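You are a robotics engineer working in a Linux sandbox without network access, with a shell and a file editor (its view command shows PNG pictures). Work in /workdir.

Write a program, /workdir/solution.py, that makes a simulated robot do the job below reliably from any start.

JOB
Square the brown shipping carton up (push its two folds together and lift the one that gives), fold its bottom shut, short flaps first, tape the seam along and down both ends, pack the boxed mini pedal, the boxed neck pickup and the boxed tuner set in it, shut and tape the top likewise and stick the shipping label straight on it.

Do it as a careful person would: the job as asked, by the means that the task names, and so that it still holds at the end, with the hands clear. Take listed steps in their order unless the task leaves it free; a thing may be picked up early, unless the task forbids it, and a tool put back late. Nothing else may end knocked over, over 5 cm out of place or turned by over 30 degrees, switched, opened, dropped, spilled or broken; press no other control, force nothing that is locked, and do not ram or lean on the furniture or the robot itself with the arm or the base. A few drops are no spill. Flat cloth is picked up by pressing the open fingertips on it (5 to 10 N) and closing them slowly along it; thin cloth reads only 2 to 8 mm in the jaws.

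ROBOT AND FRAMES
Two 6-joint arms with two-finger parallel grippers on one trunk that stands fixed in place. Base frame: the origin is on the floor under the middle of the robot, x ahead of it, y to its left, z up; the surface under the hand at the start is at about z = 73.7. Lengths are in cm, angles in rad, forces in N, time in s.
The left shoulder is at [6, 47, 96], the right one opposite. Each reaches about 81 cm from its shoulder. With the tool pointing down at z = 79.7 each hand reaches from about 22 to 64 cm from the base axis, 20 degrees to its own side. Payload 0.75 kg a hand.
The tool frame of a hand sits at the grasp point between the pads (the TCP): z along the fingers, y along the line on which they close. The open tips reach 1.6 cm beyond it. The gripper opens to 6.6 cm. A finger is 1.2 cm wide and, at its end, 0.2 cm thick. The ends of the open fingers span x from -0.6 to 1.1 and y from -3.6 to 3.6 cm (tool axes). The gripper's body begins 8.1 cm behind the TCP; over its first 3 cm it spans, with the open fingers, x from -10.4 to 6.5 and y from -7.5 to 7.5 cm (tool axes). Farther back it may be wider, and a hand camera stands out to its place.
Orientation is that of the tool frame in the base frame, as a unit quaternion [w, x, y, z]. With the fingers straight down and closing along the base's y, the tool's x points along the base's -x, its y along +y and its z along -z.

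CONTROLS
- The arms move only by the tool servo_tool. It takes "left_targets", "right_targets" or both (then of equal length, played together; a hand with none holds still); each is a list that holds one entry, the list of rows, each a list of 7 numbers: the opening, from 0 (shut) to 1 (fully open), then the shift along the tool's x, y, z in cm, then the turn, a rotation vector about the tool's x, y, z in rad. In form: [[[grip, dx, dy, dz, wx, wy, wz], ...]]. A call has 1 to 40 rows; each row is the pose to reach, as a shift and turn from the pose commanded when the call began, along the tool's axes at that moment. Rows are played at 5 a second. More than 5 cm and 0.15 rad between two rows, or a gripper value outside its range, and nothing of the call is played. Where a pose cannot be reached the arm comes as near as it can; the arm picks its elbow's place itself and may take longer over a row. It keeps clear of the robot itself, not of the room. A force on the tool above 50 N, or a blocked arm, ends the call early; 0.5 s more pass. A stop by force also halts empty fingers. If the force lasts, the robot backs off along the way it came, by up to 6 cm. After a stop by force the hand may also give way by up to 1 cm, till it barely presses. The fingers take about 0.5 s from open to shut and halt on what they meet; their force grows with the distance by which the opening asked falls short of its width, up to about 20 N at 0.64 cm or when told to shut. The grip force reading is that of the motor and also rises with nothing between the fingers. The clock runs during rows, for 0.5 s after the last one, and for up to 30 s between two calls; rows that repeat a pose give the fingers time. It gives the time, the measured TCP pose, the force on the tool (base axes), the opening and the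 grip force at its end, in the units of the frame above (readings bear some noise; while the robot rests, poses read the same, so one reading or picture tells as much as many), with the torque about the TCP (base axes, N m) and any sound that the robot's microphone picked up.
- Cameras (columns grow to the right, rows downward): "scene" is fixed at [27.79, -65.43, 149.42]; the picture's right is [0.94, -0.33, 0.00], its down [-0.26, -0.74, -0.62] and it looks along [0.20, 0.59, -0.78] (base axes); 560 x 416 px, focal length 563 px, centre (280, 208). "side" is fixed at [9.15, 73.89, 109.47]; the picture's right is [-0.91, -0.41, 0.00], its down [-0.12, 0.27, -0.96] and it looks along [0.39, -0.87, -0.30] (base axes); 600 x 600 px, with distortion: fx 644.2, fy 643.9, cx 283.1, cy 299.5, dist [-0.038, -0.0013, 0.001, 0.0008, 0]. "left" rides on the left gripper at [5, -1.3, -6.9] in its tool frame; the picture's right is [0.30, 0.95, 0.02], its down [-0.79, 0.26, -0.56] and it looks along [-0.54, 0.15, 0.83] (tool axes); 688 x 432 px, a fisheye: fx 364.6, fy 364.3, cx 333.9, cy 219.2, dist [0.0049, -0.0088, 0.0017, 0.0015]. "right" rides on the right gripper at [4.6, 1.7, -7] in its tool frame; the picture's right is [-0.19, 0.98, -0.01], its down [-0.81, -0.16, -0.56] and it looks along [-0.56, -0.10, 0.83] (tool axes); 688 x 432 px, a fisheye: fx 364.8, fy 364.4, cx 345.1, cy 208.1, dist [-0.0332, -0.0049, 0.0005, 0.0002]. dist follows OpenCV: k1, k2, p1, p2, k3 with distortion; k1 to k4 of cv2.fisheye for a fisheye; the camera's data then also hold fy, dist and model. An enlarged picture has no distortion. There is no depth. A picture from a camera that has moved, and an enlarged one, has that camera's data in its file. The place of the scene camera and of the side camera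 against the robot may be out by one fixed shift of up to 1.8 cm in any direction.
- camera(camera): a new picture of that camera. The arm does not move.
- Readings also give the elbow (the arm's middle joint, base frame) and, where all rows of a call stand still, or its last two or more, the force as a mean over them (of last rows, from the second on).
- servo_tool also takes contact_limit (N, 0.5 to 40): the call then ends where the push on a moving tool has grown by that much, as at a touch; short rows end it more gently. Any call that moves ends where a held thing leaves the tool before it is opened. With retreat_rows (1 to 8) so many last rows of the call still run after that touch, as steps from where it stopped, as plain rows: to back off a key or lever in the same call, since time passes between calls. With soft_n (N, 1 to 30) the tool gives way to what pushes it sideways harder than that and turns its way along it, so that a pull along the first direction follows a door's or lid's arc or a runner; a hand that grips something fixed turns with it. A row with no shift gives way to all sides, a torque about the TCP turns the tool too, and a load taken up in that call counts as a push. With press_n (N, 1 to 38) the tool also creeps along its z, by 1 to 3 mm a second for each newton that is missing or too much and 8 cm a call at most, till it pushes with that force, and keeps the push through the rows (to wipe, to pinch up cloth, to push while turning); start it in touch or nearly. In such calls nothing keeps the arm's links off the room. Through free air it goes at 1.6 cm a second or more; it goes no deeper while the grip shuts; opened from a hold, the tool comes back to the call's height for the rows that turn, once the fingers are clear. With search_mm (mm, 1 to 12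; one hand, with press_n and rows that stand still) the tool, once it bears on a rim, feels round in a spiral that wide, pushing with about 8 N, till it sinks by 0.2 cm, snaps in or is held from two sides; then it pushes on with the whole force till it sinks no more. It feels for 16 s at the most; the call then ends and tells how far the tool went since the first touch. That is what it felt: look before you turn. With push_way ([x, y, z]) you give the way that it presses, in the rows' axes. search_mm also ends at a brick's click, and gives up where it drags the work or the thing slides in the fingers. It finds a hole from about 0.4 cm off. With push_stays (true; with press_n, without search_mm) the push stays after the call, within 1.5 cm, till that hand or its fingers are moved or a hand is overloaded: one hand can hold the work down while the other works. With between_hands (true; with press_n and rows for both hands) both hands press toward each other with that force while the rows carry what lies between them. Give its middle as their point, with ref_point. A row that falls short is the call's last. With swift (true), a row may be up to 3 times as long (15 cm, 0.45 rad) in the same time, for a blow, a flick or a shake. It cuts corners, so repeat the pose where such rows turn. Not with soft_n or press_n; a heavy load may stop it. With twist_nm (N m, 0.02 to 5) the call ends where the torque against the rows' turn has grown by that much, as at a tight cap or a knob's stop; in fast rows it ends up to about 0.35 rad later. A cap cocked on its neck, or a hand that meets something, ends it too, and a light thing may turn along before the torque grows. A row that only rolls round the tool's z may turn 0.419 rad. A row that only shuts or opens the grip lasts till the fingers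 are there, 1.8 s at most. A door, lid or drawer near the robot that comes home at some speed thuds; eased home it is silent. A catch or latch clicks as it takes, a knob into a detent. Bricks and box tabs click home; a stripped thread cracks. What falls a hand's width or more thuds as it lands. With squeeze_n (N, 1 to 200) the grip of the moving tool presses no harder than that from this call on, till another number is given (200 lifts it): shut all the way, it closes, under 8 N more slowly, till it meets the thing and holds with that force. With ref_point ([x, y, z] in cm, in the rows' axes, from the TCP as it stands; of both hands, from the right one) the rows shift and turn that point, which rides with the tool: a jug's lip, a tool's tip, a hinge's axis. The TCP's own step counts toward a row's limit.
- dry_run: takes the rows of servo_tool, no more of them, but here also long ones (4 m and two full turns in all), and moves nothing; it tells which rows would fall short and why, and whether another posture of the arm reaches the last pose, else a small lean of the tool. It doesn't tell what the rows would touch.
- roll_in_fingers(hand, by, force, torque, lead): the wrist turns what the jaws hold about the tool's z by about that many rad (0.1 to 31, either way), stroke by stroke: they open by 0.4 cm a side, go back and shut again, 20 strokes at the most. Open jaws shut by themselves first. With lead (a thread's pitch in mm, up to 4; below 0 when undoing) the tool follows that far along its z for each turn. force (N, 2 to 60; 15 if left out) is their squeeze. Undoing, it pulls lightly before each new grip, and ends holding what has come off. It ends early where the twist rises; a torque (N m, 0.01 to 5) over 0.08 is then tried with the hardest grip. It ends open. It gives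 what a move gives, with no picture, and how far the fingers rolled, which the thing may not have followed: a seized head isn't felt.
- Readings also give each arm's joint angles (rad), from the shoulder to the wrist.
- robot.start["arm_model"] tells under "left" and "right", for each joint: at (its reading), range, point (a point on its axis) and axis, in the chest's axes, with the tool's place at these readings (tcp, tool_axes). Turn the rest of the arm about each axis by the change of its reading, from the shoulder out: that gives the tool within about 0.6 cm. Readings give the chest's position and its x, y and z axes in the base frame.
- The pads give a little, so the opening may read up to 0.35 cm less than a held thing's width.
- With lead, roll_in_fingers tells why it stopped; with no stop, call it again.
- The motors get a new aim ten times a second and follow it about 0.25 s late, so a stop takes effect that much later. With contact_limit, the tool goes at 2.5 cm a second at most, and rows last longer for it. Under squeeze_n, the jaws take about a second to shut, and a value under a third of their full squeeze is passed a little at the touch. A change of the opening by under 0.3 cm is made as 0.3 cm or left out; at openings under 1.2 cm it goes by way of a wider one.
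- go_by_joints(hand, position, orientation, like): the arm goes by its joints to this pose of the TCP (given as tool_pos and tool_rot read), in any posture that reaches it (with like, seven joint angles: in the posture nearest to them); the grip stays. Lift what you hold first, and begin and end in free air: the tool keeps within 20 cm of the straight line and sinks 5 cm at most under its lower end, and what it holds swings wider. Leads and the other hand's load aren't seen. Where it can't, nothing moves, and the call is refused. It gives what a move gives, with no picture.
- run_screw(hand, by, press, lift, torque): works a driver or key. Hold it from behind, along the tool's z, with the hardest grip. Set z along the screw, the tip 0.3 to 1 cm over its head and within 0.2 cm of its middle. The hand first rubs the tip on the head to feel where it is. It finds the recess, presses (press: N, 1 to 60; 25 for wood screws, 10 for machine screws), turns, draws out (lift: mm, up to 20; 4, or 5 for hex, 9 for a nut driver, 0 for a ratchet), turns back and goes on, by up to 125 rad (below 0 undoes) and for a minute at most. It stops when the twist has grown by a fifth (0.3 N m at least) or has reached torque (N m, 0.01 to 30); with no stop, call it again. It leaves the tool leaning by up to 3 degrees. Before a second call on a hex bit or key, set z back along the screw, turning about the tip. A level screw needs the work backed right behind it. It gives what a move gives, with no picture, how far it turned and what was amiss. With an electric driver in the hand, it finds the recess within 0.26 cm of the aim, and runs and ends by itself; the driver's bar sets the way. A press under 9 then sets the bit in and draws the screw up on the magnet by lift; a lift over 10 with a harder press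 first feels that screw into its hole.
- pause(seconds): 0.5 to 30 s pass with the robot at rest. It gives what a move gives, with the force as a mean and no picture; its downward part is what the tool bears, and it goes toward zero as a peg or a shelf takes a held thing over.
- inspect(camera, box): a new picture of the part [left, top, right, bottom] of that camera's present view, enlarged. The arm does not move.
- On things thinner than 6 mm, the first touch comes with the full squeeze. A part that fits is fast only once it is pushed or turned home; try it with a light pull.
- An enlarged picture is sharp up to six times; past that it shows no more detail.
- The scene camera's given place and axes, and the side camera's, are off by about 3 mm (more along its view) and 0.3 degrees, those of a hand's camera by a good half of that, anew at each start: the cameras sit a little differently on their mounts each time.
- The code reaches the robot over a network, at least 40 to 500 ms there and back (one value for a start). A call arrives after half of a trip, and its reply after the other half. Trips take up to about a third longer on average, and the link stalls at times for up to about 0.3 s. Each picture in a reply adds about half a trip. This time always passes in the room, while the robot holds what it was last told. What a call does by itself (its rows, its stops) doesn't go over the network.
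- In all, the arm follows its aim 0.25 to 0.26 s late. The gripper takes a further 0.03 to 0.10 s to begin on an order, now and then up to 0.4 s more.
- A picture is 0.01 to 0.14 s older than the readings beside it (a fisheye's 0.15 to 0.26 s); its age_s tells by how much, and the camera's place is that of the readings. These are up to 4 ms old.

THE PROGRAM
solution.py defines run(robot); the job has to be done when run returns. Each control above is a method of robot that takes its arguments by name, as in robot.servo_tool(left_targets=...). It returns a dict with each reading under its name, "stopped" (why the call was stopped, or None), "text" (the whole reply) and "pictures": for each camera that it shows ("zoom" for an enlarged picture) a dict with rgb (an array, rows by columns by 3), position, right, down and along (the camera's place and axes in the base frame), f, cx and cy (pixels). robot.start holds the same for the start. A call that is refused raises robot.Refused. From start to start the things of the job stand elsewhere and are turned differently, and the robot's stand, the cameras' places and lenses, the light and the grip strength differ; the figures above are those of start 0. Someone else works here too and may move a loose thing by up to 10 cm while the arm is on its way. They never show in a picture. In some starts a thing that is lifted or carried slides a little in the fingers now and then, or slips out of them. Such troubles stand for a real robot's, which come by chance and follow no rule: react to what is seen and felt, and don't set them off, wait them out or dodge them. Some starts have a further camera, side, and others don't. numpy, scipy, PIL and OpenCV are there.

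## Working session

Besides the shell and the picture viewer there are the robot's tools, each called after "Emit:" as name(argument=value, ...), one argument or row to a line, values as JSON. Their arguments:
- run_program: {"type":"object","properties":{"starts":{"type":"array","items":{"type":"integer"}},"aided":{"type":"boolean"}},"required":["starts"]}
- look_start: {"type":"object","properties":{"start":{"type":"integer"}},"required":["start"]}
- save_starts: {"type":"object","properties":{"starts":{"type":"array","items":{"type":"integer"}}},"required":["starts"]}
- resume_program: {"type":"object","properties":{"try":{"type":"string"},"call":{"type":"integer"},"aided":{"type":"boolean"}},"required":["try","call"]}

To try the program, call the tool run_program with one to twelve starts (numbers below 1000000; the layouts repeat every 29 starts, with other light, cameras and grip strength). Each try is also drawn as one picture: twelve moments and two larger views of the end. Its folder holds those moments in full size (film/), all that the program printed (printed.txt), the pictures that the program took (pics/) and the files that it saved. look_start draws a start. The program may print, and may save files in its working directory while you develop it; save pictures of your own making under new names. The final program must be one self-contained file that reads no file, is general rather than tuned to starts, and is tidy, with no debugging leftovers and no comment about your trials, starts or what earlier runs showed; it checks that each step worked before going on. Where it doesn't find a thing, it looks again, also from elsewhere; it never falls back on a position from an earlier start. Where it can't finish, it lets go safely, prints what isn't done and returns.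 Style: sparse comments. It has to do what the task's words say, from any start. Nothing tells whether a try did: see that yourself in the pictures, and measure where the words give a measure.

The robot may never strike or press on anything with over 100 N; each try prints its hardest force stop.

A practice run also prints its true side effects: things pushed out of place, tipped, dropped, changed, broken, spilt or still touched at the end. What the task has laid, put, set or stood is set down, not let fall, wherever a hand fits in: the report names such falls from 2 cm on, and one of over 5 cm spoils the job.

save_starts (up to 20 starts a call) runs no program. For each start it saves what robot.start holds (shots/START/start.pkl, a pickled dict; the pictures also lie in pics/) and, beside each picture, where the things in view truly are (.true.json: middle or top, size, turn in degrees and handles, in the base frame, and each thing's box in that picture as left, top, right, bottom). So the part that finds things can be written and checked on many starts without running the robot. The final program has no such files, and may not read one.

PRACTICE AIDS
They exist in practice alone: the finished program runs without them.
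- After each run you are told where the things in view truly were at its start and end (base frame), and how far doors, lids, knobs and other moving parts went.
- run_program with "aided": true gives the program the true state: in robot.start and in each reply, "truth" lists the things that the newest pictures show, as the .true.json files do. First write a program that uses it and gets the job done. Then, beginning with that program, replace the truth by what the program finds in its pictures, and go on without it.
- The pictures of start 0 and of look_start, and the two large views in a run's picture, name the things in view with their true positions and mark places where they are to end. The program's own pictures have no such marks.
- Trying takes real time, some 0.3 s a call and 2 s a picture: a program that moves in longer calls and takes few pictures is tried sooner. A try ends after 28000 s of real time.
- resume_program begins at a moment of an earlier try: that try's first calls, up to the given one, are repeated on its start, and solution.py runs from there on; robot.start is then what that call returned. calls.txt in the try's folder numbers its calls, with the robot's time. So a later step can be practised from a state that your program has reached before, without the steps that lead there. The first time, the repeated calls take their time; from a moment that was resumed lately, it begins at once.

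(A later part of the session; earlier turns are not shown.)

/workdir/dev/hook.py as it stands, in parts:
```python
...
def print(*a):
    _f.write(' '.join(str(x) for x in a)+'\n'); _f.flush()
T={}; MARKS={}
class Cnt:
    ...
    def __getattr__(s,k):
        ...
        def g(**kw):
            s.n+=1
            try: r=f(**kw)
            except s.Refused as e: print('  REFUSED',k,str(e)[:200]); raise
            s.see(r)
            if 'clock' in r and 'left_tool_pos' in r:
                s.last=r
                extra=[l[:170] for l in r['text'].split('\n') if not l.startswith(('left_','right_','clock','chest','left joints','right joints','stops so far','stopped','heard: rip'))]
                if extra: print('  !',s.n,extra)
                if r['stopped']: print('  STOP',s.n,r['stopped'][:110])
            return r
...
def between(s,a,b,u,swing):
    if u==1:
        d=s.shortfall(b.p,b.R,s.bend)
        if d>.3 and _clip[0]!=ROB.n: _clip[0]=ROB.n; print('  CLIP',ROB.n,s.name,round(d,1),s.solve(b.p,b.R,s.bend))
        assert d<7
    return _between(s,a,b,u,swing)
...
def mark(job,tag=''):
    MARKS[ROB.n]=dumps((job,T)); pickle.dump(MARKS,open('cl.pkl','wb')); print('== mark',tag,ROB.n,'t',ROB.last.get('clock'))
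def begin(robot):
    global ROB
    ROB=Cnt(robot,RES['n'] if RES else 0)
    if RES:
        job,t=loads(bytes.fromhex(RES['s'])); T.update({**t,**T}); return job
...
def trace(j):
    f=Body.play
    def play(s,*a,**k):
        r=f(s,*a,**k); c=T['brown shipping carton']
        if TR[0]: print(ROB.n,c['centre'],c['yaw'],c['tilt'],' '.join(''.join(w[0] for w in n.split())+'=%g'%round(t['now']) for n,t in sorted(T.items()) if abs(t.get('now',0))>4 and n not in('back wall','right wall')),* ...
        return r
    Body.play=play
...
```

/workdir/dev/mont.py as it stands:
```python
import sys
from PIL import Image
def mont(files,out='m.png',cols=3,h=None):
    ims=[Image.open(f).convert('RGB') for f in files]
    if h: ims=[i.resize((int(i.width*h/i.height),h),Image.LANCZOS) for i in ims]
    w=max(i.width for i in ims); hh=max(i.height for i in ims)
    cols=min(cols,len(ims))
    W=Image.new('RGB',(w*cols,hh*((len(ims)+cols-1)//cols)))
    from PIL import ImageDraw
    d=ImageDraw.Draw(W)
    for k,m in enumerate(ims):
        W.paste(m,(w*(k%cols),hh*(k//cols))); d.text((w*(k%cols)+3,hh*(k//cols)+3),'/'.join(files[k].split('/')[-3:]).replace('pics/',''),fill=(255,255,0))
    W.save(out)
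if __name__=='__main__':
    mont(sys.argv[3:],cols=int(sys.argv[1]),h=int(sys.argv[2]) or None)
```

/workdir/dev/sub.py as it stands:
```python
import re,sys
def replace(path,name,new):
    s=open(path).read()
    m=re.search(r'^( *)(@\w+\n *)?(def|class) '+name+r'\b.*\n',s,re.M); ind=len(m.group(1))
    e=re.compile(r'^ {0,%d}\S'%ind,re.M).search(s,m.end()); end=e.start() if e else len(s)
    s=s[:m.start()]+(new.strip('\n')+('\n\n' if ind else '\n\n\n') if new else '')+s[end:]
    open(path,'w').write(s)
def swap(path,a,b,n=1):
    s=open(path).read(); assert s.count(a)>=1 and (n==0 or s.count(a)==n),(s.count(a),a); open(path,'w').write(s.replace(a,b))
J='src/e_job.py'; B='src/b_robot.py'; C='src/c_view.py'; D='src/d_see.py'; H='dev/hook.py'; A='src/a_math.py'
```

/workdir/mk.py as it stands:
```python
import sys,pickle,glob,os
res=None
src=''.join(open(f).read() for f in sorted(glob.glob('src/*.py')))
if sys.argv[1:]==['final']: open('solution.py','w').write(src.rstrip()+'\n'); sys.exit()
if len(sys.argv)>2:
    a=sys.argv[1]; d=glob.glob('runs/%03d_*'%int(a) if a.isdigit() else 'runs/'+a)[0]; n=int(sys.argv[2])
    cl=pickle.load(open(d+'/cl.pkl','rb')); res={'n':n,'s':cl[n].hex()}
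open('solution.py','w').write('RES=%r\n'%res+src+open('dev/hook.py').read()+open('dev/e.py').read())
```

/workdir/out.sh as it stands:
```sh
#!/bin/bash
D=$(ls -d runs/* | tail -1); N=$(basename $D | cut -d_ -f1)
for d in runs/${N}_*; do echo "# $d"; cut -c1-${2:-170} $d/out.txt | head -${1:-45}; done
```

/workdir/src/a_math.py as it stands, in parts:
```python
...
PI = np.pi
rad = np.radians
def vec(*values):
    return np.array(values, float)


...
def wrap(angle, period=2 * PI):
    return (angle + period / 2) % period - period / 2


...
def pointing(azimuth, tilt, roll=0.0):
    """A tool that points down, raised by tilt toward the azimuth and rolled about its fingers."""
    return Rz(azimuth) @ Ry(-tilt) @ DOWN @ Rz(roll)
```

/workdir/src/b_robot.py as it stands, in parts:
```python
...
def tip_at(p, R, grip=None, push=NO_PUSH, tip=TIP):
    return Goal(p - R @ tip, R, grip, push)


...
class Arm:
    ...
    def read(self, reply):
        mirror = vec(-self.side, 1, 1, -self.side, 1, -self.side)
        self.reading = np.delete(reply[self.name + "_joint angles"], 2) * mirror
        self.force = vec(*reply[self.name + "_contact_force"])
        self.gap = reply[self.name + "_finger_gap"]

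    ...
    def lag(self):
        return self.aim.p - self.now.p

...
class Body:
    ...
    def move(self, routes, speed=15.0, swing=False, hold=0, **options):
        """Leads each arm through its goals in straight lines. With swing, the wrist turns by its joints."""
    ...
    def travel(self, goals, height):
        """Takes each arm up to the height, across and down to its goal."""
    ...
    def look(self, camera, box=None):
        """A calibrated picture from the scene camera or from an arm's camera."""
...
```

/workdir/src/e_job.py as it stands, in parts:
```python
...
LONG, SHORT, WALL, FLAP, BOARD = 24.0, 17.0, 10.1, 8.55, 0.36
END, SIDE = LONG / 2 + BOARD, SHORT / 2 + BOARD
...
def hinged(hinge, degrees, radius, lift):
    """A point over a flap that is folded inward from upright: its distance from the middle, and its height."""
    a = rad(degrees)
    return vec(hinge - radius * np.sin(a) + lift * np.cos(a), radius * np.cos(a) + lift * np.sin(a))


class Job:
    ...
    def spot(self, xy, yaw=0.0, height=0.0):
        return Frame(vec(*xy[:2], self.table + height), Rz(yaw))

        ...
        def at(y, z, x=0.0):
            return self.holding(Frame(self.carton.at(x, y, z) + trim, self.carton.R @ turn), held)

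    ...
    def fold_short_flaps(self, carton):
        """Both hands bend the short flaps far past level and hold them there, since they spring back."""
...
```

```bash
cd /workdir && ./out.sh 60 130
```

```text
# runs/075_start1
== mark clear 40 t 65.0
  CLIP 41 left 1.7 [-0.87  0.99  0.31 -0.03  1.75  0.32]
  CLIP 75 left 5.8 [-1.25  0.66  0.31  0.07  2.03 -0.41]
lying carton [36.4, -17.6, 73.9] -92.0 0 lw=87
== mark stand 90 t 168.8
  CLIP 91 left 1.8 [-1.06  0.54  0.31  0.05  2.14 -0.23]
open carton [32.3, -6.3, 87.4] -89.0 90 lw=88
  CLIP 105 left 2.1 [-1.07  0.55  0.31  0.05  2.14 -0.24]
half carton [31.5, -6.7, 87.4] -88.0 90 ftf=3 lbf=44 lw=88 rbf=44
== mark short 114 t 210.9
  CLIP 120 left 2.0 [-1.08  0.54  0.31  0.05  2.14 -0.25]
half carton [38.1, -14.8, 87.4] -16.0 90 lbf=44 lw=86 rbf=44
free False
  CLIP 133 left 2.2 [-1.07  0.55  0.31  0.05  2.14 -0.24]
folded carton [38.2, -14.5, 87.4] -16.0 90 lbf=44 lw=90 rbf=44
== mark folded 142 t 264.4
  CLIP 152 right 0.9 [0.39 0.73 0.31 0.82 1.32 2.36]
  CLIP 154 left 1.6 [-0.43  0.74  0.31 -0.73  1.53  0.83]
held err [0.63 0.38 2.  ]
  STOP 165 stopped in row 3 (right hand): the force on the tool passed its limit at 50 N (the readings are from after the
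  STOP 168 stopped in row 3 (right hand): the force on the tool passed its limit at 50 N (the readings are from after the
  STOP 171 stopped in row 3 (right hand): the force on the tool passed its limit at 50 N (the readings are from after the
  STOP 204 stopped in row 3 (right hand): the force on the tool passed its limit at 50 N (the readings are from after the
[[14.8 14.1 12.7 11.9 11.4 10.5 11.4  7.2 -2.5 -5.1 -8.2 -9.1 -3.5 -3.3 -3.  -1.8 -8.2]
 [-0.6 -1.6 -1.3  1.8  1.2  0.7 -1.8 -5.2  0.3  0.6  0.8  1.  -1.1 -0.3 -0.6 -0.  -2. ]
 [-2.5 -6.5 -9.9 -1.8  0.3  1.3 -0.9  0.1  8.9 11.5 13.6 14.3 13.7 14.6 11.7 12.2 11.5]] snaps 0
  CLIP 221 left 1.8 [-1.07  0.54  0.31  0.05  2.15 -0.24]
  ! 222 ['left hand out of reach, approached as far as the arm can: row 11 (row 11: the arm is stretched; short by 1.5 cm and 0.10
shut carton [26.0, -3.5, 91.5] -20.0 94 lbf=42 lw=85 rbf=34
== mark taped 232 t 422.6
shut carton [26.0, -3.5, 91.5] -20.0 94 lbf=42 lw=85 rbf=34
up carton [33.8, -15.0, 86.1] 93.0 96 fbf=-2 lbf=41 lw=84 rbf=35
  STOP 265 stopped in row 4 (right hand): the force on the tool passed its limit at 55 N (the readings are from after the
up carton [34.0, -11.0, 84.8] 90.0 118 bbf=-16 fbf=-15 lbf=31 lw=62 rbf=33
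== mark turned 278 t 512.1
load 24 [-1.8   0.05  0.86]
  CLIP 293 left 1.5 [-1.    1.01  0.31 -0.55  1.61  0.39]
  CLIP 296 left 1.3 [-1.01  1.03  0.31 -0.55  1.6   0.39]
  CLIP 297 left 4.7 [-1.04  1.04  0.31 -0.4   1.66  0.41]
  CLIP 298 left 3.1 [-1.04  1.23  0.31 -0.4   1.48  0.49]
~~~~~~~~~^^^^^^^^^^^^^^^^^^^^^^^^^
  File "solution.py", line 309, in move
    qs = {a: [a.between(here[a], there[a], u, swing) for u in us] for a in routes}
              ~~~~~~~~~^^^^^^^^^^^^^^^^^^^^^^^^^^^^^
  File "solution.py", line 1038, in between
    assert d<7
           ^^^
AssertionError

# runs/075_start10
== mark clear 54 t 85.5
  CLIP 90 left 4.5 [-1.25  0.63  0.31  0.07  2.06 -0.41]
lying carton [36.4, -15.8, 74.9] -92.0 0 lw=90
== mark stand 105 t 188.8
  CLIP 106 left 1.8 [-1.07  0.53  0.31  0.05  2.16 -0.24]
open carton [32.2, -5.7, 88.4] -89.0 90 lw=89
  CLIP 122 left 1.7 [-1.07  0.52  0.31  0.05  2.16 -0.24]
half carton [32.0, -5.5, 88.4] -89.0 90 lbf=90 lw=89 rbf=90
== mark short 131 t 237.9
  CLIP 137 left 1.4 [-1.08  0.52  0.31  0.05  2.17 -0.25]
half carton [38.6, -14.8, 88.4] -15.0 90 lbf=89 lw=88 rbf=90
free True
  CLIP 152 left 2.2 [-1.08  0.53  0.31  0.05  2.15 -0.25]
folded carton [38.6, -14.8, 88.4] -15.0 90 bbf=48 fbf=51 ftf=2 lbf=90 lw=88 rbf=90
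== mark folded 161 t 297.5
  CLIP 171 right 2.9 [0.39 0.74 0.31 0.83 1.32 2.35]
  CLIP 173 left 0.9 [-0.44  0.72  0.31 -0.72  1.53  0.81]
held err [ 0.27 -0.15  2.17]
  CLIP 182 right 1.5 [0.4  0.79 0.31 0.78 1.35 2.32]
  ! 223 ['heard: snap']
[[ 14.3  13.4  13.6  13.6  13.1   8.9   8.3   3.8 -11.1 -11.7 -16.9 -16.  -13.6 -13.7 -13.8 -13.9 -18. ]
 [ -0.4   0.1   0.3   0.4   0.3   1.4  -0.3  -1.   -0.6  -0.5  -0.5  -0.7  -1.   -1.   -0.9  -0.8  -0. ]
 [ -5.2  -4.7  -5.   -2.6   0.5   1.4   1.2   1.1   1.2   1.2  -1.6  -1.9  -1.6  -3.2  -5.3  -5.3   2.8]] snaps 1
  CLIP 236 left 2.2 [-1.08  0.53  0.31  0.05  2.15 -0.25]
shut carton [38.7, -14.7, 88.4] -15.0 90 bbf=90 fbf=90 lbf=90 lw=88 rbf=90
== mark taped 245 t 441.3
  CLIP 245 left 2.1 [-1.07  0.53  0.31  0.05  2.15 -0.24]
shut carton [38.7, -14.7, 88.4] -15.0 90 bbf=90 fbf=90 lbf=90 lw=88 rbf=90
up carton [39.9, -14.6, 80.0] 179.0 90 bbf=90 fbf=90 lbf=90 lw=88 rbf=90
up carton [29.3, -3.3, 80.0] 90.0 90 bbf=90 fbf=90 lbf=90 lw=88 rbf=90
== mark turned 290 t 528.5
load 23 [-0.64 -0.12  1.03]
load 1 [-0.91  0.36  1.49]
  STOP 334 stopped in row 16 (left hand): the arm was blocked (hand on something outside); the commanded pose is now the 
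  STOP 336 stopped in row 5 (left hand): the force on the tool passed its limit at 75 N (the readings are from after the 
  STOP 338 stopped in row 4 (left hand): the force on the tool passed its limit at 73 N (the readings are from after the 
  STOP 345 stopped in row 17 (left hand): the arm was blocked (hand on something outside); the commanded pose is now the 
  STOP 347 stopped in row 4 (left hand): the force on the tool passed its limit at 73 N (the readings are from after the 
  STOP 349 stopped in row 4 (left hand): the force on the tool passed its limit at 69 N (the readings are from after the 
  STOP 356 stopped in row 18 (left hand): the force on the tool passed its limit at 62 N (the readings are from after the
  ! 358 ['the left wrist leant on something, up to 56 N', 'hardest press of base, trunk or arm so far: 56 N']
  STOP 358 stopped in row 7 (left hand): the arm was blocked (hand on something outside); the commanded pose is now the m
  ! 359 ['the left wrist leant on something, up to 8 N', 'hardest press of base, trunk or arm so far: 56 N']
  ! 360 ['the left wrist leant on something, up to 66 N', 'hardest press of base, trunk or arm so far: 66 N']
  STOP 360 stopped in row 4 (left hand): the arm was blocked (hand on something outside); the commanded pose is now the m
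  ! 361 ['hardest press of base, trunk or arm so far: 66 N']
  ! 362 ['hardest press of base, trunk or arm so far: 66 N']
  ! 363 ['hardest press of base, trunk or arm so far: 66 N']
  ! 364 ['hardest press of base, trunk or arm so far: 66 N']
  ! 365 ['hardest press of base, trunk or arm so far: 66 N']
  ! 367 ['hardest press of base, trunk or arm so far: 66 N']
  ! 368 ['the left wrist leant on something, up to 57 N', 'hardest press of base, trunk or arm so far: 66 N']
  STOP 368 stopped in row 3 (left hand): the arm was blocked (hand on something outside); the commanded pose is now the m
  ! 369 ['the left wrist leant on something, up to 15 N', 'hardest press of base, trunk or arm so far: 66 N']
  ! 370 ['the left wrist leant on something, up to 59 N', 'hardest press of base, trunk or arm so far: 66 N']
  STOP 370 stopped in row 4 (left hand): the arm was blocked (hand on something outside); the commanded pose is now the m
  ! 371 ['the left wrist leant on something, up to 6 N', 'hardest press of base, trunk or arm so far: 66 N']
  ! 372 ['hardest press of base, trunk or arm so far: 66 N']
  ! 373 ['hardest press of base, trunk or arm so far: 66 N']
^^^^^^^^^^^^^^^^^^^^^^^^^^^^^^^^^^^^^^^^^^^^^^^^^^^^^^^^^^^^^^^^^^^
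# runs/075_start3
== mark clear 40 t 66.6
  CLIP 79 left 5.2 [-1.25  0.65  0.31  0.07  2.05 -0.41]
lying carton [37.0, -17.3, 74.5] -91.0 0 lw=90
== mark stand 94 t 174.6
  CLIP 95 left 1.9 [-1.07  0.53  0.31  0.05  2.15 -0.24]
open carton [32.4, -6.2, 88.0] -88.0 90 lw=87
  CLIP 111 left 2.1 [-1.07  0.53  0.31  0.05  2.15 -0.24]
half carton [32.0, -6.8, 88.0] -86.0 90 lbf=90 lw=88 rbf=90
== mark short 120 t 223.8
  CLIP 126 left 2.1 [-1.08  0.53  0.31  0.05  2.15 -0.25]
half carton [38.7, -14.8, 88.0] -15.0 90 lbf=90 lw=88 rbf=90
free True
  CLIP 141 left 2.3 [-1.07  0.54  0.31  0.05  2.15 -0.24]
folded carton [38.6, -14.9, 88.0] -15.0 90 bbf=50 fbf=51 lbf=90 lw=88 rbf=90
== mark folded 150 t 284.6
  CLIP 160 right 1.8 [0.38 0.73 0.31 0.83 1.32 2.35]
  CLIP 162 left 2.1 [-0.43  0.72  0.31 -0.73  1.54  0.82]
held err [0.13 0.28 1.56]
  STOP 173 stopped in row 3 (right hand): the force on the tool passed its limit at 50 N (the readings are from after the
  ! 198 ['heard: snap']
[[ 14.8  13.5  13.4  13.6  13.4  13.   13.5  12.1 -10.2 -10.8 -13.7 -13.2  -9.2  -8.   -7.2  -5.1 -16.1]
 [  0.3   0.7   1.4   1.1   0.6   0.5  -1.   -2.6  -1.5  -1.7  -1.4  -1.4  -2.5  -2.2  -2.4  -2.2  -1.9]
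 [ -1.2  -6.8  -5.8  -3.7  -0.1   0.8  -0.5   0.8   1.4   1.4   1.4   1.5   1.2   1.3   1.3   1.5   2.1]] snaps 1
  CLIP 226 left 2.4 [-1.07  0.54  0.31  0.05  2.15 -0.24]
shut carton [29.6, -9.2, 88.0] -7.0 90 bbf=88 fbf=88 lbf=90 lw=88 rbf=90
== mark taped 235 t 435.6
shut carton [29.6, -9.2, 88.0] -7.0 90 bbf=88 fbf=87 lbf=90 lw=88 rbf=90
up carton [40.4, -14.9, 80.3] 176.0 92 bbf=88 fbf=88 lbf=90 lw=92 rbf=90
up carton [29.0, -2.8, 80.3] 90.0 92 bbf=88 fbf=88 lbf=90 lw=92 rbf=90
== mark turned 280 t 520.2
^^^^^^^^^^^^^^^^^^^^^^^^^^^^^^^^^^^^^^^^^^^^^^^^^^^^^^^^^^^^^^^^^
  File "solution.py", line 644, in stow
    held = self.take_box(name, True)
  File "solution.py", line 602, in take_box
    raise Failed(f"the {name} could not be picked up")
<run_path>.Failed: the neck pickup could not be picked up

# runs/075_start4
== mark clear 68 t 110.8
  CLIP 69 left 4.8 [-1.04  1.02  0.31 -0.02  1.71  0.15]
  CLIP 106 left 5.4 [-1.26  0.67  0.31  0.07  2.03 -0.42]
lying carton [36.9, -19.6, 73.3] -90.0 0 lw=90
== mark stand 121 t 217.9
  CLIP 122 left 1.3 [-1.07  0.55  0.31  0.05  2.14 -0.24]
open carton [32.4, -6.0, 86.8] -88.0 90 lw=86
  CLIP 136 left 1.5 [-1.07  0.55  0.31  0.05  2.14 -0.24]
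half carton [30.8, -8.3, 86.8] -82.0 90 lbf=44 lw=88 rbf=66
== mark short 145 t 259.2
  CLIP 151 left 1.7 [-1.12  0.55  0.31  0.06  2.13 -0.29]
half carton [38.1, -14.8, 86.8] -15.0 90 lbf=44 lw=88 rbf=66
free False
  CLIP 164 left 1.5 [-1.09  0.55  0.31  0.05  2.14 -0.26]
folded carton [38.3, -14.9, 86.8] -14.0 90 lbf=44 lw=89 rbf=66
== mark folded 173 t 311.3
  CLIP 183 right 1.1 [0.38 0.75 0.31 0.85 1.33 2.33]
  CLIP 185 left 0.4 [-0.42  0.76  0.31 -0.74  1.52  0.85]
held err [0.58 0.09 1.38]
  STOP 214 stopped in row 9 (left hand): the force on the tool passed its limit at 50 N (the readings are from after the 
[[ 14.6  11.9  12.1  12.1  11.5   9.6  10.6   3.  -12.1 -12.1 -15.1 -14.4 -10.3 -10.1 -10.1  -9.6 -16.3]
 [ -0.8   0.6   0.4  -0.1   0.1   0.4  -1.4  -0.7  -0.2   0.1   0.2   0.3  -0.7  -0.2  -0.1   0.1   1.1]
 [ -5.5  -5.   -5.   -3.    0.4   1.3   0.9  -0.3  -1.1  -0.8  -0.8  -1.1  -0.6  -1.7  -3.7  -4.1   3.4]] snaps 0
  ! 244 ["right hand out of reach, approached as far as the arm can: row 11 (row 11: the arm can't take that pose from this postur
  REFUSED go_by_joints it found no way there; nothing moved
self.gun_goal(hanging + (0, 0, self.rim - 7, 0, 0))[:2]))
    ~~~~~~~~~~~~~~~^^^^^^^^^^^^^^^^^^^^^^^^^^^^^^^^^^^^^^^^^^^^^^^^^^^^^^^^^^^^^^^^^^^^^^^^^^
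  File "solution.py", line 269, in sweep
    raise Failed(f"the {arm.name} wrist would not turn")
<run_path>.Failed: the right wrist would not turn

# runs/075_start5
== mark clear 54 t 83.7
  CLIP 91 left 5.4 [-1.26  0.66  0.31  0.07  2.04 -0.42]
lying carton [36.1, -21.2, 73.7] -90.0 0 lw=91
== mark stand 106 t 183.8
  CLIP 107 left 1.3 [-1.07  0.54  0.31  0.05  2.15 -0.24]
open carton [32.3, -5.7, 87.1] -89.0 90 lw=87
  CLIP 121 left 1.3 [-1.07  0.54  0.31  0.05  2.15 -0.24]
half carton [33.2, -10.0, 87.1] -35.0 90 lw=62
== mark short 130 t 224.4
  CLIP 136 left 1.3 [-1.08  0.54  0.31  0.05  2.15 -0.25]
half carton [35.0, -13.6, 87.1] -14.0 90 lw=66
free True
  CLIP 151 left 1.6 [-1.09  0.54  0.31  0.05  2.15 -0.26]
folded carton [32.9, -11.6, 87.1] -19.0 90 lw=54
== mark folded 160 t 281.8
  CLIP 172 left 1.7 [-0.45  0.72  0.31 -0.72  1.53  0.81]
held err [0.32 0.02 1.14]
  ! 202 ['the left wrist leant on something, up to 6 N']
  ! 203 ['the left wrist leant on something, up to 7 N']
  ! 207 ['the left wrist leant on something, up to 4 N']
  ! 209 ['the left wrist leant on something, up to 4 N']
  ! 211 ['the left wrist leant on something, up to 4 N']
  ! 213 ['the left wrist leant on something, up to 4 N']
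  ! 215 ['the left wrist leant on something, up to 5 N']
  ! 217 ['the left wrist leant on something, up to 5 N']
  ! 219 ['the left wrist leant on something, up to 5 N']
  ! 221 ['the left wrist leant on something, up to 8 N']
  ! 222 ['the left wrist leant on something, up to 8 N']
  ! 224 ['the left wrist leant on something, up to 10 N']
  ! 225 ['the left wrist leant on something, up to 7 N']
  ! 227 ['the left wrist leant on something, up to 6 N']
[[ 14.8  12.6  11.1  11.   10.6  10.5   9.6   7.7 -13.  -12.8 -16.4 -15.4 -10.9 -10.9 -10.8 -10.9 -17.9]
 [ -0.4   0.5   0.6   0.5   0.3  -0.1  -1.9  -2.2  -4.   -4.   -3.8  -3.9  -4.4  -4.2  -4.   -4.   -2.7]
 [ -5.3  -4.9  -5.3  -3.1  -0.2   1.7  -0.6  -0.4   0.4   0.2  -0.1  -0.5   0.5  -1.1  -3.2  -4.    3.3]] snaps 0
  ! 231 ['heard: thud']
  STOP 231 stopped in row 6 (right hand): the held thing left the tool; the commanded pose is now the measured one
  CLIP 236 left 1.3 [-1.1   0.54  0.31  0.05  2.15 -0.27]
shut carton [37.2, 0.3, 87.1] -4.0 90 lw=72 rbf=9
== mark taped 245 t 423.1
  CLIP 245 right 2.6 [ 1.11  0.56  0.31 -0.05  2.13  0.28]
shut carton [37.2, 0.3, 87.1] -4.0 90 lw=72 rbf=9
up carton [33.0, -12.8, 87.1] -3.0 90 bbf=-2 lw=56 rbf=8
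up carton [33.9, 0.6, 87.1] -44.0 90 ftf=-9 lw=62 rbf=8
== mark turned 286 t 494.4
load 23 [-0.35 -0.07  0.98]
  CLIP 317 left 6.6 [-1.01  1.03  0.31  0.35  2.05 -2.14]
load 2 [-1.02  0.    0.91]
  CLIP 322 left 5.8 [-1.03  1.02  0.31  0.36  2.07 -2.17]
  CLIP 323 left 3.8 [-1.01  1.25  0.31  0.34  1.86 -2.23]
^^^^^^^^^^^^^^^^^^^^^^^^^^^^^^^^^^
  File "solution.py", line 309, in move
    qs = {a: [a.between(here[a], there[a], u, swing) for u in us] for a in routes}
              ~~~~~~~~~^^^^^^^^^^^^^^^^^^^^^^^^^^^^^
  File "solution.py", line 1038, in between
    assert d<7
           ^^^
AssertionError

# runs/075_start6
re_up(); j.stand_up(); mark(j,'stand')
    ~~~~~~~~~~~~~^^
  File "solution.py", line 628, in clear_bench
    held = self.take_box(name, False)
  File "solution.py", line 602, in take_box
    raise Failed(f"the {name} could not be picked up")
<run_path>.Failed: the mini pedal could not be picked up

# runs/075_start8
== mark clear 27 t 25.9
  CLIP 84 left 6.1 [-1.26  0.65  0.31  0.07  2.04 -0.42]
lying carton [36.2, -17.7, 74.4] -90.0 0 lw=89
== mark stand 99 t 150.9
  CLIP 100 left 2.1 [-1.08  0.53  0.31  0.05  2.16 -0.25]
open carton [32.2, -5.9, 87.9] -89.0 90 lw=87
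  CLIP 116 left 2.1 [-1.08  0.53  0.31  0.05  2.15 -0.25]
half carton [31.8, -6.4, 87.9] -86.0 90 lbf=96 lw=88 rbf=96
== mark short 125 t 194.4
  CLIP 131 left 2.0 [-1.09  0.53  0.31  0.05  2.16 -0.26]
half carton [38.4, -14.8, 87.9] -15.0 90 lbf=91 lw=88 rbf=92
free True
  CLIP 146 left 2.4 [-1.08  0.54  0.31  0.05  2.15 -0.25]
folded carton [38.4, -14.9, 87.9] -15.0 90 bbf=47 fbf=50 lbf=90 lw=88 rbf=90
== mark folded 155 t 247.9
  CLIP 165 right 2.0 [0.38 0.73 0.31 0.84 1.33 2.35]
  CLIP 167 left 1.3 [-0.44  0.72  0.31 -0.73  1.53  0.81]
held err [0.48 0.07 1.48]
  STOP 178 stopped in row 3 (right hand): the force on the tool passed its limit at 50 N (the readings are from after the
  ! 225 ['heard: snap']
[[ 14.9  13.5  13.4  13.3  13.   11.9   9.1   4.1 -10.7 -11.4 -15.2 -14.4  -9.9 -10.  -10.   -9.3 -16.3]
 [ -0.8   0.5   0.4   0.7   0.3   0.5   0.5  -0.5   0.2   0.3   0.1   0.3  -0.7  -0.1  -0.1   0.4   1.1]
 [ -1.1  -6.9  -6.1  -3.4   0.3   1.5   1.4   1.4   1.3   1.3  -0.3  -0.3   0.8  -1.2  -3.5  -3.6   3.7]] snaps 1
  CLIP 231 left 2.5 [-1.08  0.54  0.31  0.05  2.15 -0.25]
shut carton [43.1, -15.8, 87.9] -13.0 90 bbf=88 fbf=88 lbf=90 lw=88 rbf=90
== mark taped 240 t 376.5
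  CLIP 240 left 4.6 [-1.01  0.57  0.31  0.04  2.12 -0.19]
shut carton [43.1, -15.8, 87.9] -13.0 90 bbf=88 fbf=88 lbf=90 lw=88 rbf=90
up carton [40.3, -15.4, 79.4] 172.0 88 bbf=88 fbf=88 lbf=90 lw=88 rbf=90
up carton [29.0, -3.4, 79.4] 90.0 88 bbf=88 fbf=88 lbf=90 lw=88 rbf=90
== mark turned 285 t 453.7
^^^^^^^^^^^^^^^^^^^^^^^^^^^^^^^^^^^^^^^^^^^^^^^^^^^^^^^^^^^^^^^^^
  File "solution.py", line 644, in stow
    held = self.take_box(name, True)
  File "solution.py", line 602, in take_box
    raise Failed(f"the {name} could not be picked up")
<run_path>.Failed: the neck pickup could not be picked up

# runs/075_start9
== mark clear 40 t 65.7
  CLIP 41 left 1.4 [-0.96  0.97  0.31 -0.02  1.76  0.24]
  CLIP 77 left 5.8 [-1.26  0.64  0.31  0.07  2.05 -0.42]
lying carton [38.0, -17.8, 74.6] -88.0 0 lw=90
== mark stand 92 t 172.0
  CLIP 93 left 1.9 [-1.07  0.52  0.31  0.05  2.16 -0.24]
open carton [32.6, -6.0, 88.1] -89.0 90 lw=88
  CLIP 109 left 2.1 [-1.07  0.52  0.31  0.05  2.16 -0.24]
half carton [32.3, -6.2, 88.1] -88.0 90 lbf=89 lw=88 rbf=89
== mark short 118 t 221.8
  CLIP 124 left 2.0 [-1.07  0.52  0.31  0.05  2.16 -0.24]
half carton [38.5, -14.7, 88.1] -15.0 90 lbf=89 lw=88 rbf=89
free True
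  CLIP 139 left 2.2 [-1.08  0.53  0.31  0.05  2.16 -0.25]
folded carton [38.5, -14.8, 88.1] -15.0 90 bbf=50 fbf=51 lbf=89 lw=88 rbf=89
== mark folded 148 t 282.5
  CLIP 158 right 2.4 [0.39 0.73 0.31 0.83 1.32 2.35]
  CLIP 160 left 1.0 [-0.44  0.72  0.31 -0.73  1.54  0.81]
held err [ 0.81 -0.23  2.43]
  CLIP 169 right 0.7 [0.41 0.78 0.31 0.71 1.34 2.36]
  ! 209 ['heard: snap']
[[ 14.7  13.6  13.6  13.4  12.9  10.5   9.6   4.6 -10.3 -11.  -14.8 -14.  -13.6 -13.6 -13.7 -14.  -18. ]
 [  0.1  -0.1   0.9   0.6   0.5   0.9  -0.2  -1.2  -0.3  -0.3  -0.2  -0.   -1.7  -1.3  -1.3  -1.3  -0.6]
 [ -5.5  -5.   -5.4  -3.5   0.6   1.2   1.2   1.1   1.2   1.1  -0.3  -0.6  -2.1  -3.7  -5.7  -5.6   2.8]] snaps 1
  CLIP 223 left 2.2 [-1.08  0.53  0.31  0.05  2.16 -0.25]
shut carton [39.1, -15.2, 88.1] -13.0 90 bbf=90 fbf=90 lbf=90 lw=88 rbf=90
== mark taped 232 t 432.5
  CLIP 232 left 2.5 [-1.08  0.53  0.31  0.05  2.15 -0.25]
shut carton [39.1, -15.2, 88.1] -13.0 90 bbf=90 fbf=90 lbf=90 lw=88 rbf=90
up carton [39.9, -14.9, 79.7] 179.0 90 bbf=90 fbf=90 lbf=90 lw=88 rbf=90
up carton [29.3, -3.4, 79.7] 90.0 90 bbf=90 fbf=90 lbf=90 lw=88 rbf=90
== mark turned 277 t 521.1
load 23 [-0.55  0.12  1.08]
load 29 [-0.96  0.03  2.02]
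  CLIP 334 left 5.7 [-0.55  1.    0.31 -0.33  1.55  0.84]
load 1 [-0.64  0.23  1.22]
('mini', [-0.1, 2.5, 4.3], -3, 21) ('neck', [-6.6, -5.7, 2.5], 0, 0) ('tune', [0.4, 2.6, 8.6], 0, 21)
== mark packed 344 t 669.8
open carton [34.8, 10.4, 79.7] 11.0 90 bbf=90 fbf=90 lbf=90 lw=88 rbf=90
  CLIP 353 left 18.2 [-0.52  1.2   0.31 -1.08  2.39  1.9 ]
^^^^^^^^^^^^^^^^^^^^^^^^^^^^^^^^^^
  File "solution.py", line 309, in move
    qs = {a: [a.between(here[a], there[a], u, swing) for u in us] for a in routes}
              ~~~~~~~~~^^^^^^^^^^^^^^^^^^^^^^^^^^^^^
  File "solution.py", line 1038, in between
    assert d<7
           ^^^
AssertionError
```

```bash
cd /workdir && cp dev/e.py dev/e_full.py && cat > /tmp/ed.py <<'E'
exec(open('dev/sub.py').read())
swap(H,"if d>.3 and _clip[0]!=ROB.n:","if d>.3 and b.grip!=1.0 and _clip[0]!=ROB.n:")
swap(H,"'stops so far',","'stops so far','hardest',")
swap(H,"r['stopped'][:110]","r['stopped'][15:85]")
E
python3 /tmp/ed.py; cat > dev/e.py <<'E'

def run(robot):
  try:
    j=begin(robot); c=j.see_carton('open'); mark(j,'open'); trace(j)
    F=j.follow
    def follow(steps,speed,**o):
        for s in steps: F([s],speed); j.look('scene')
        j.look(j.left); j.look(j.right)
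    j.follow=follow
    j.fold_short_flaps(c)
  except Exception: print(traceback.format_exc()[-300:])
E
python3 mk.py 075_start5 106
```

```text
(no output)
```

Emit:
resume_program(
  try="075_start5",
  call=106,
  aided=true,
)

```text
start 5: the program ran to its end; ended at 226 s after 45 calls; force stops 0; side effects: none; picture: runs/076_start5/film.png
truly, at the start (base frame, cm): brown shipping carton middle [44.2, -4.5, 73.7], turned -84.0 degrees; boxed mini pedal middle [27.8, 12.7, 75.6], turned 100.0 degrees; brown shipping carton inside top [39.8, -5.0, 82.3], turned -84.0 degrees; boxed neck pickup middle [36.8, 19.0, 75.3], turned -87.0 degrees; boxed tuner set middle [44.1, 14.5, 75.4], turned -96.0 degrees; shipping label middle [58.5, 21.7, 81.0], turned -84.0 degrees; brown shipping carton front bottom flap middle [34.9, -5.5, 73.7], turned to 0.0 degrees (shut 90.0, open 0.0); brown shipping carton left bottom flap middle [34.9, -2.0, 74.3], turned to 0.0 degrees (shut 90.0, open 0.0); brown shipping carton back bottom flap middle [36.7, -22.4, 74.6], turned to 0.0 degrees (shut 90.0, open 0.0); brown shipping carton left wall middle [43.8, -1.0, 74.3], turned to 2.0 degrees (shut 90.0, open 0.0); brown shipping carton back wall middle [46.1, -21.4, 74.6], turned to 178.0 degrees (shut 90.0, open 0.0); brown shipping carton right bottom flap middle [37.5, -25.9, 74.0], turned to -0.0 degrees (shut 90.0, open 0.0); brown shipping carton right wall middle [46.4, -24.9, 74.0], turned to 2.0 degrees (shut 90.0, open 0.0); power lead middle [34.4, 37.5, 74.1]; brown shipping carton left top flap middle [52.8, 0.0, 74.3], turned to 0.0 degrees (shut 90.0, open 0.0); brown shipping carton front top flap middle [53.5, -3.5, 73.7],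 turned to 0.0 degrees (shut 90.0, open 0.0)
truly, at the end (base frame, cm): brown shipping carton middle [33.4, -10.0, 87.1], turned -36.0 degrees; boxed mini pedal middle [44.0, 28.2, 75.6], turned 134.0 degrees; brown shipping carton inside top [38.5, -3.0, 91.6], turned -36.0 degrees; boxed neck pickup middle [36.7, 19.0, 75.3], turned -87.0 degrees; boxed tuner set middle [48.0, 36.0, 75.4], turned 134.0 degrees; shipping label middle [58.5, 21.7, 81.0], turned -84.0 degrees; brown shipping carton left bottom flap middle [31.5, 0.9, 96.1], turned to 1.3 degrees (shut 90.0, open 0.0); brown shipping carton right bottom flap middle [50.9, -13.5, 96.1], turned to 1.4 degrees (shut 90.0, open 0.0); brown shipping carton front bottom flap middle [33.3, -10.1, 96.5], turned to -1.3 degrees (shut 90.0, open 0.0); brown shipping carton back bottom flap middle [49.1, -2.5, 96.5], turned to -1.3 degrees (shut 90.0, open 0.0); brown shipping carton left wall middle [31.5, 1.0, 87.1], turned to 60.8 degrees (shut 90.0, open 0.0); brown shipping carton right wall middle [51.0, -13.5, 87.1], turned to 60.8 degrees (shut 90.0, open 0.0); brown shipping carton back wall middle [49.0, -2.6, 87.1], turned to 119.2 degrees (shut 90.0, open 0.0); brown shipping carton left top flap middle [31.5, 1.0, 78.1], turned to 0.0 degrees (shut 90.0, open 0.0); brown shipping carton right top flap middle [51.0, -13.6, 78.1], turned to -0.0 degrees (shut 90.0, open 0.0); brown shipping carton front top flap middle [33.3, -10.1, 77.7], turned to -1.3 degrees (shut 90.0, open 0.0)
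truly, parts that move: brown shipping carton front bottom flap turns from 90 (shut) to 0 (open) degrees: 0 at the start, -1.8 to 0 on the way, -1.3 at the end; brown shipping carton left bottom flap turns from 90 (shut) to 0 (open) degrees: 0 at the start, 0 to 6.3 on the way, 1.3 at the end; brown shipping carton back bottom flap turns from 90 (shut) to 0 (open) degrees: 0 at the start, -1.5 to 0 on the way, -1.3 at the end; brown shipping carton left wall turns from 90 (shut) to 0 (open) degrees: 2 at the start, 2 to 135 on the way, 60.8 at the end; brown shipping carton back wall turns from 90 (shut) to 0 (open) degrees: 178 at the start, 45 to 178 on the way, 119.2 at the end; brown shipping carton right bottom flap turns from 90 (shut) to 0 (open) degrees: -0 at the start, -0 to 6.2 on the way, 1.4 at the end; brown shipping carton right wall turns from 90 (shut) to 0 (open) degrees: 2 at the start, 2 to 135 on the way, 60.8 at the end; brown shipping carton left top flap turns from 90 (shut) to 0 (open) degrees: 0 at the start, 0 to 0 on the way, 0 at the end
```

```bash
cd /workdir && ./out.sh 40 150; D=$(ls -d runs/* | tail -1); ls $D/pics | tr '\n' ' '; python3 dev/mont.py 4 260 $(ls $D/pics/*.png | tail -20 | head -12)
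```

```text
# runs/076_start5
open carton [32.3, -5.7, 87.1] -89.0 90 lw=87
== mark open 116 t 198.9
117 [32.3, -5.7, 87.1] -89.0 90 lw=87 [-0.   0.1 -0.1] [ 0.  -0.2  0.1]
118 [32.3, -5.7, 87.1] -89.0 90 lw=87 [-0.1  0.1 -0.1] [ 0.  -0.1 -0.1]
120 [32.1, -6.2, 87.1] -68.0 90 lbf=6 lw=69 rbf=6 [ 0.   0.1 -0.1] [ 0.  -0.1 -0. ]
122 [34.2, -7.5, 87.1] -43.0 90 lw=52 [0.3 0.3 0.1] [ 0.2 -0.4  0.2]
124 [34.1, -6.7, 87.1] -40.0 90 lw=43 [0.3 0.2 0.2] [-0.  -0.3 -0.3]
126 [32.5, -8.2, 87.1] -26.0 90 lw=39 [ 0.3  0.2 -0. ] [-0.1 -0.2 -0.1]
128 [32.7, -7.8, 87.1] -25.0 90 lw=35 [ 0.1  0.1 -0. ] [-0.3  0.1 -0.3]
132 [32.6, -7.6, 87.1] -25.0 90 lw=33 [0.2 0.1 0.1] [-0.6  0.2 -0.5]
134 [32.6, -7.1, 87.1] -26.0 90 lw=31 [-0.1  0.1 -0.5] [-0.5  0.3 -0.4]
136 [32.8, -6.7, 87.1] -26.0 90 lw=28 [-0.2  0.6 -2. ] [-0.8 -0.3 -1.9]
138 [33.0, -6.4, 87.1] -26.0 90 ftf=-6 lw=28 [-0.4  1.1 -3.4] [-0.9 -1.1 -3.2]
142 [32.8, -6.9, 87.1] -26.0 90 lw=31 [-0.2 -0.  -1.5] [-0.6  0.1 -1.4]
144 [32.4, -6.8, 87.7] -27.0 90 lw=32 [ 0.  -0.2  0.2] [-0.2  0.2  0.2]
146 [32.5, -7.8, 89.3] -29.0 91 lw=39 [-0.  -0.   0.5] [-0.2  0.2  0.3]
148 [33.4, -10.0, 87.1] -36.0 90 lw=61 [0.  0.2 0.2] [-0.1  0.1  0. ]
135_left.json 135_left.png 136_right.json 136_right.png 139_left.json 139_left.png 140_right.json 140_right.png 141_scene.json 141_scene.png 144_scene.json 144_scene.png 146_scene.json 146_scene.png 148_scene.json 148_scene.png 150_scene.json 150_scene.png 152_scene.json 152_scene.png 154_scene.json 154_scene.png 155_left.json 155_left.png 156_right.json 156_right.png 158_scene.json 158_scene.png 160_scene.json 160_scene.png 162_scene.json 162_scene.png 164_scene.json 164_scene.png 165_left.json 165_left.png 166_right.json 166_right.png 168_scene.json 168_scene.png 170_scene.json 170_scene.png 172_scene.json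 172_scene.png 174_scene.json 174_scene.png 175_left.json 175_left.png 176_right.json 176_right.png 
```

View /workdir/m.png

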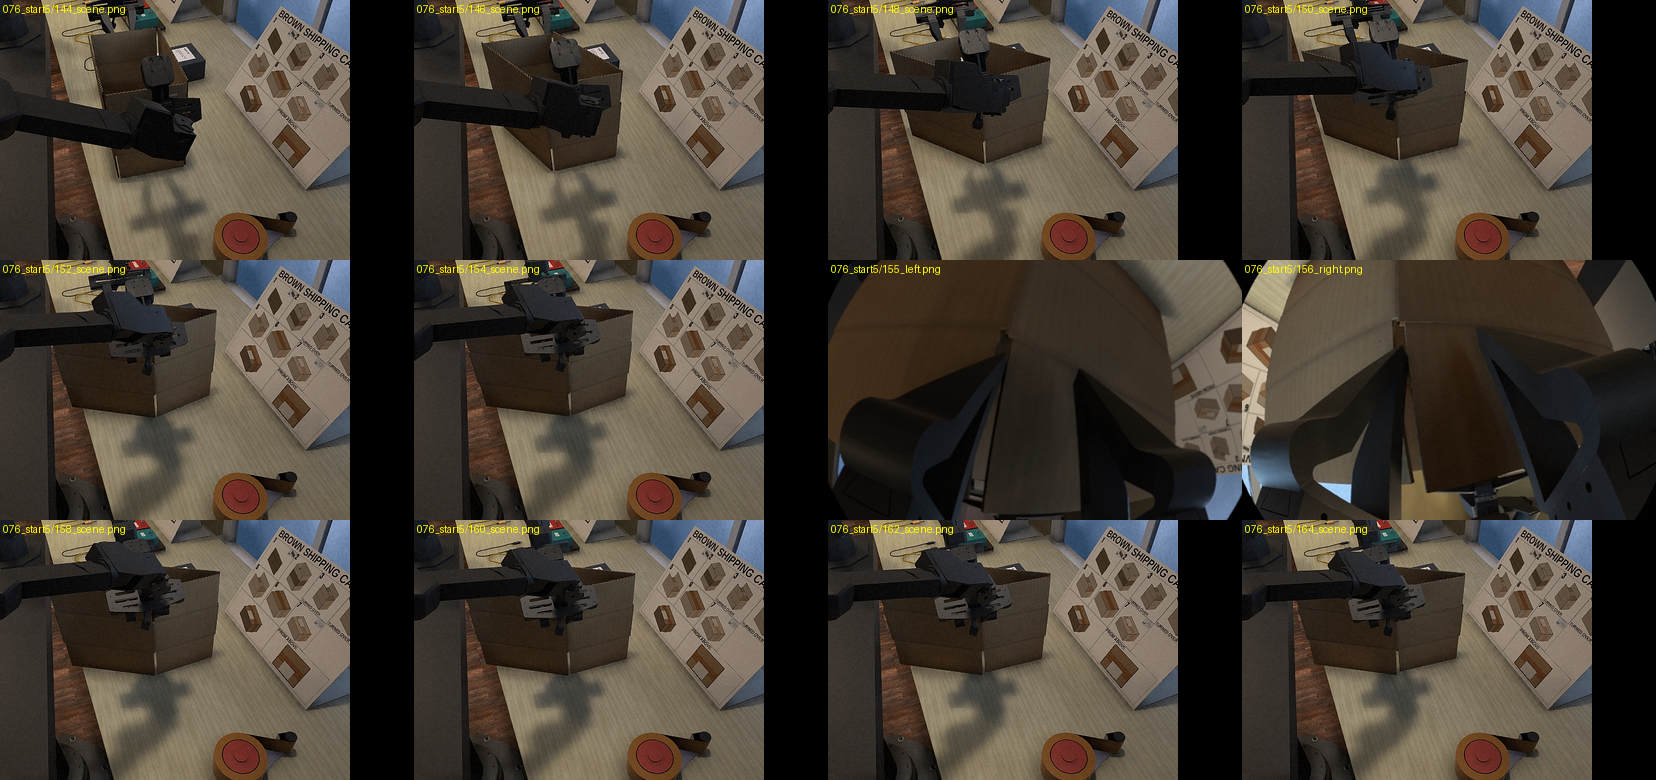

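```bash
cd /workdir && cat > dev/e.py <<'E'

def fine(j,tag):
    c=T['brown shipping carton']; e=' bottom flap' if j.rim>15 else ' top flap'
    print(tag,c['centre'][:2],c['yaw'],'lw',T['left wall']['now'],[T[k+e]['now'] for k in('left','right','front','back')],*[a.lag.round(1) for a in j.arms])
def run(robot):
  try:
    j=begin(robot); c=j.carton
    top=j.spot(c.p,wrap(c.yaw+PI/2,PI),j.rim-BOARD)
    def bend(angle,force=0.,off=0.):
        y,z=hinged(END-BOARD/2+off,angle,6,.5); tilt=np.interp(angle,[0,80,125,160],[1.2,.52,.5,.25])
        return {arm:tip_at(top.at(0,arm.side*y,z),top.R@pointing(-arm.side*PI/2,tilt),.55,-force*top.R@vec(0,arm.side*np.cos(rad(angle)),np.sin(rad(angle)))) for arm in j.arms}
    j.travel(bend(0,off=4),top.p[2]+13); fine(j,'')
    for a in(0,2,4,6,8,10,12,14,17,20):
        j.move(bend(a),4.); j.look('scene'); fine(j,a)
    j.move(bend(0,off=4),4.); j.look('scene'); fine(j,'off')
  except Exception: print(traceback.format_exc()[-300:])
E
python3 mk.py 076 116
```

```text
(no output)
```

Emit:
resume_program(
  try="076_start5",
  call=116,
  aided=true,
)

```text
start 5: the program ran to its end; ended at 219 s after 23 calls; force stops 0; side effects: none; picture: runs/077_start5/film.png
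truly, at the start (base frame, cm): brown shipping carton middle [44.2, -4.5, 73.7], turned -84.0 degrees; boxed mini pedal middle [27.8, 12.7, 75.6], turned 100.0 degrees; brown shipping carton inside top [39.8, -5.0, 82.3], turned -84.0 degrees; boxed neck pickup middle [36.8, 19.0, 75.3], turned -87.0 degrees; boxed tuner set middle [44.1, 14.5, 75.4], turned -96.0 degrees; shipping label middle [58.5, 21.7, 81.0], turned -84.0 degrees; brown shipping carton front bottom flap middle [34.9, -5.5, 73.7], turned to 0.0 degrees (shut 90.0, open 0.0); brown shipping carton left bottom flap middle [34.9, -2.0, 74.3], turned to 0.0 degrees (shut 90.0, open 0.0); brown shipping carton back bottom flap middle [36.7, -22.4, 74.6], turned to 0.0 degrees (shut 90.0, open 0.0); brown shipping carton left wall middle [43.8, -1.0, 74.3], turned to 2.0 degrees (shut 90.0, open 0.0); brown shipping carton back wall middle [46.1, -21.4, 74.6], turned to 178.0 degrees (shut 90.0, open 0.0); brown shipping carton right bottom flap middle [37.5, -25.9, 74.0], turned to -0.0 degrees (shut 90.0, open 0.0); brown shipping carton right wall middle [46.4, -24.9, 74.0], turned to 2.0 degrees (shut 90.0, open 0.0); power lead middle [34.4, 37.5, 74.1]; brown shipping carton left top flap middle [52.8, 0.0, 74.3], turned to 0.0 degrees (shut 90.0, open 0.0); brown shipping carton front top flap middle [53.5, -3.5, 73.7], turned to 0.0 degrees (shut 90.0, open 0.0)
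truly, at the end (base frame, cm): brown shipping carton middle [32.3, -6.8, 87.1], turned -64.0 degrees; boxed mini pedal middle [44.0, 28.2, 75.6], turned 134.0 degrees; brown shipping carton inside top [40.1, -3.0, 91.6], turned -64.0 degrees; boxed neck pickup middle [36.7, 19.0, 75.3], turned -87.0 degrees; boxed tuner set middle [48.0, 36.0, 75.4], turned 134.0 degrees; shipping label middle [58.5, 21.7, 81.0], turned -84.0 degrees; brown shipping carton right bottom flap middle [46.2, -16.9, 96.1], turned to 1.5 degrees (shut 90.0, open 0.0); brown shipping carton left bottom flap middle [35.6, 4.8, 96.1], turned to 1.5 degrees (shut 90.0, open 0.0); brown shipping carton right wall middle [46.2, -17.0, 87.1], turned to 68.4 degrees (shut 90.0, open 0.0); brown shipping carton left wall middle [35.6, 4.9, 87.1], turned to 68.4 degrees (shut 90.0, open 0.0); brown shipping carton front bottom flap middle [32.3, -6.8, 96.5], turned to 0.0 degrees (shut 90.0, open 0.0); brown shipping carton back bottom flap middle [49.5, -5.3, 96.5], turned to 0.0 degrees (shut 90.0, open 0.0); brown shipping carton right top flap middle [46.2, -17.1, 78.1], turned to -0.0 degrees (shut 90.0, open 0.0); brown shipping carton left top flap middle [35.6, 4.9, 78.1], turned to -0.0 degrees (shut 90.0, open 0.0); brown shipping carton back wall middle [49.5, -5.3, 87.1], turned to 111.6 degrees (shut 90.0, open 0.0); brown shipping carton front top flap middle [32.3, -6.8, 77.7], turned to 0.0 degrees (shut 90.0, open 0.0)
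truly, parts that move: brown shipping carton front bottom flap turns from 90 (shut) to 0 (open) degrees: 0 at the start, 0 to 0 on the way, 0 at the end; brown shipping carton left bottom flap turns from 90 (shut) to 0 (open) degrees: 0 at the start, 0 to 6.4 on the way, 1.5 at the end; brown shipping carton back bottom flap turns from 90 (shut) to 0 (open) degrees: 0 at the start, 0 to 0 on the way, 0 at the end; brown shipping carton left wall turns from 90 (shut) to 0 (open) degrees: 2 at the start, 2 to 86.7 on the way, 68.4 at the end; brown shipping carton back wall turns from 90 (shut) to 0 (open) degrees: 178 at the start, 93.3 to 178 on the way, 111.6 at the end; brown shipping carton right bottom flap turns from 90 (shut) to 0 (open) degrees: -0 at the start, -0 to 6.3 on the way, 1.5 at the end; brown shipping carton right wall turns from 90 (shut) to 0 (open) degrees: 2 at the start, 2 to 86.7 on the way, 68.4 at the end; brown shipping carton left top flap turns from 90 (shut) to 0 (open) degrees: 0 at the start, 0 to 0 on the way, -0 at the end
```

```bash
cd /workdir && ./out.sh 40 150
```

```text
# runs/077_start5
 [32.3, -5.7] -89.0 lw 86.7 [0.0, -0.0, 0.0, 0.0] [-0.   0.1 -0.2] [ 0.  -0.1  0.1]
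0 [32.3, -5.7] -89.0 lw 86.7 [0.0, -0.0, 0.0, 0.0] [-0.   0.  -0.1] [ 0.  -0.  -0.1]
2 [32.3, -5.7] -89.0 lw 86.7 [0.1, 0.1, 0.0, 0.0] [-0.2 -0.1 -0.1] [-0.2  0.1  0. ]
4 [32.3, -6.2] -85.0 lw 86.7 [1.0, 0.4, 0.0, 0.0] [-0.2 -0.1  0.1] [-0.2  0.   0.1]
6 [32.3, -6.2] -85.0 lw 86.7 [2.1, 1.7, 0.0, 0.0] [-0.3 -0.2  0.1] [-0.2  0.2  0.1]
8 [32.3, -6.2] -85.0 lw 86.6 [3.2, 2.7, 0.0, 0.0] [-0.4 -0.3  0.1] [-0.2  0.2  0. ]
10 [32.3, -6.2] -85.0 lw 86.5 [4.3, 4.2, 0.0, 0.0] [-0.4 -0.3 -0. ] [-0.3  0.3 -0.1]
12 [32.3, -6.2] -85.0 lw 86.1 [5.8, 5.4, 0.0, 0.0] [-0.5 -0.4 -0.1] [-0.4  0.4 -0. ]
14 [31.9, -6.3] -71.0 lw 72.6 [4.7, 4.7, 0.0, 0.0] [-0.4 -0.3 -0. ] [-0.3  0.3  0.1]
17 [32.3, -6.3] -66.0 lw 67.2 [4.4, 4.2, 0.0, 0.0] [-0.3 -0.1  0. ] [-0.2  0.3  0.1]
20 [32.3, -6.3] -62.0 lw 63.3 [4.3, 4.1, 0.0, 0.0] [-0.3 -0.2  0.1] [-0.1  0.2  0.1]
off [32.3, -6.8] -64.0 lw 68.4 [1.5, 1.5, 0.0, 0.0] [0.  0.  0.1] [ 0.  -0.   0.1]
```

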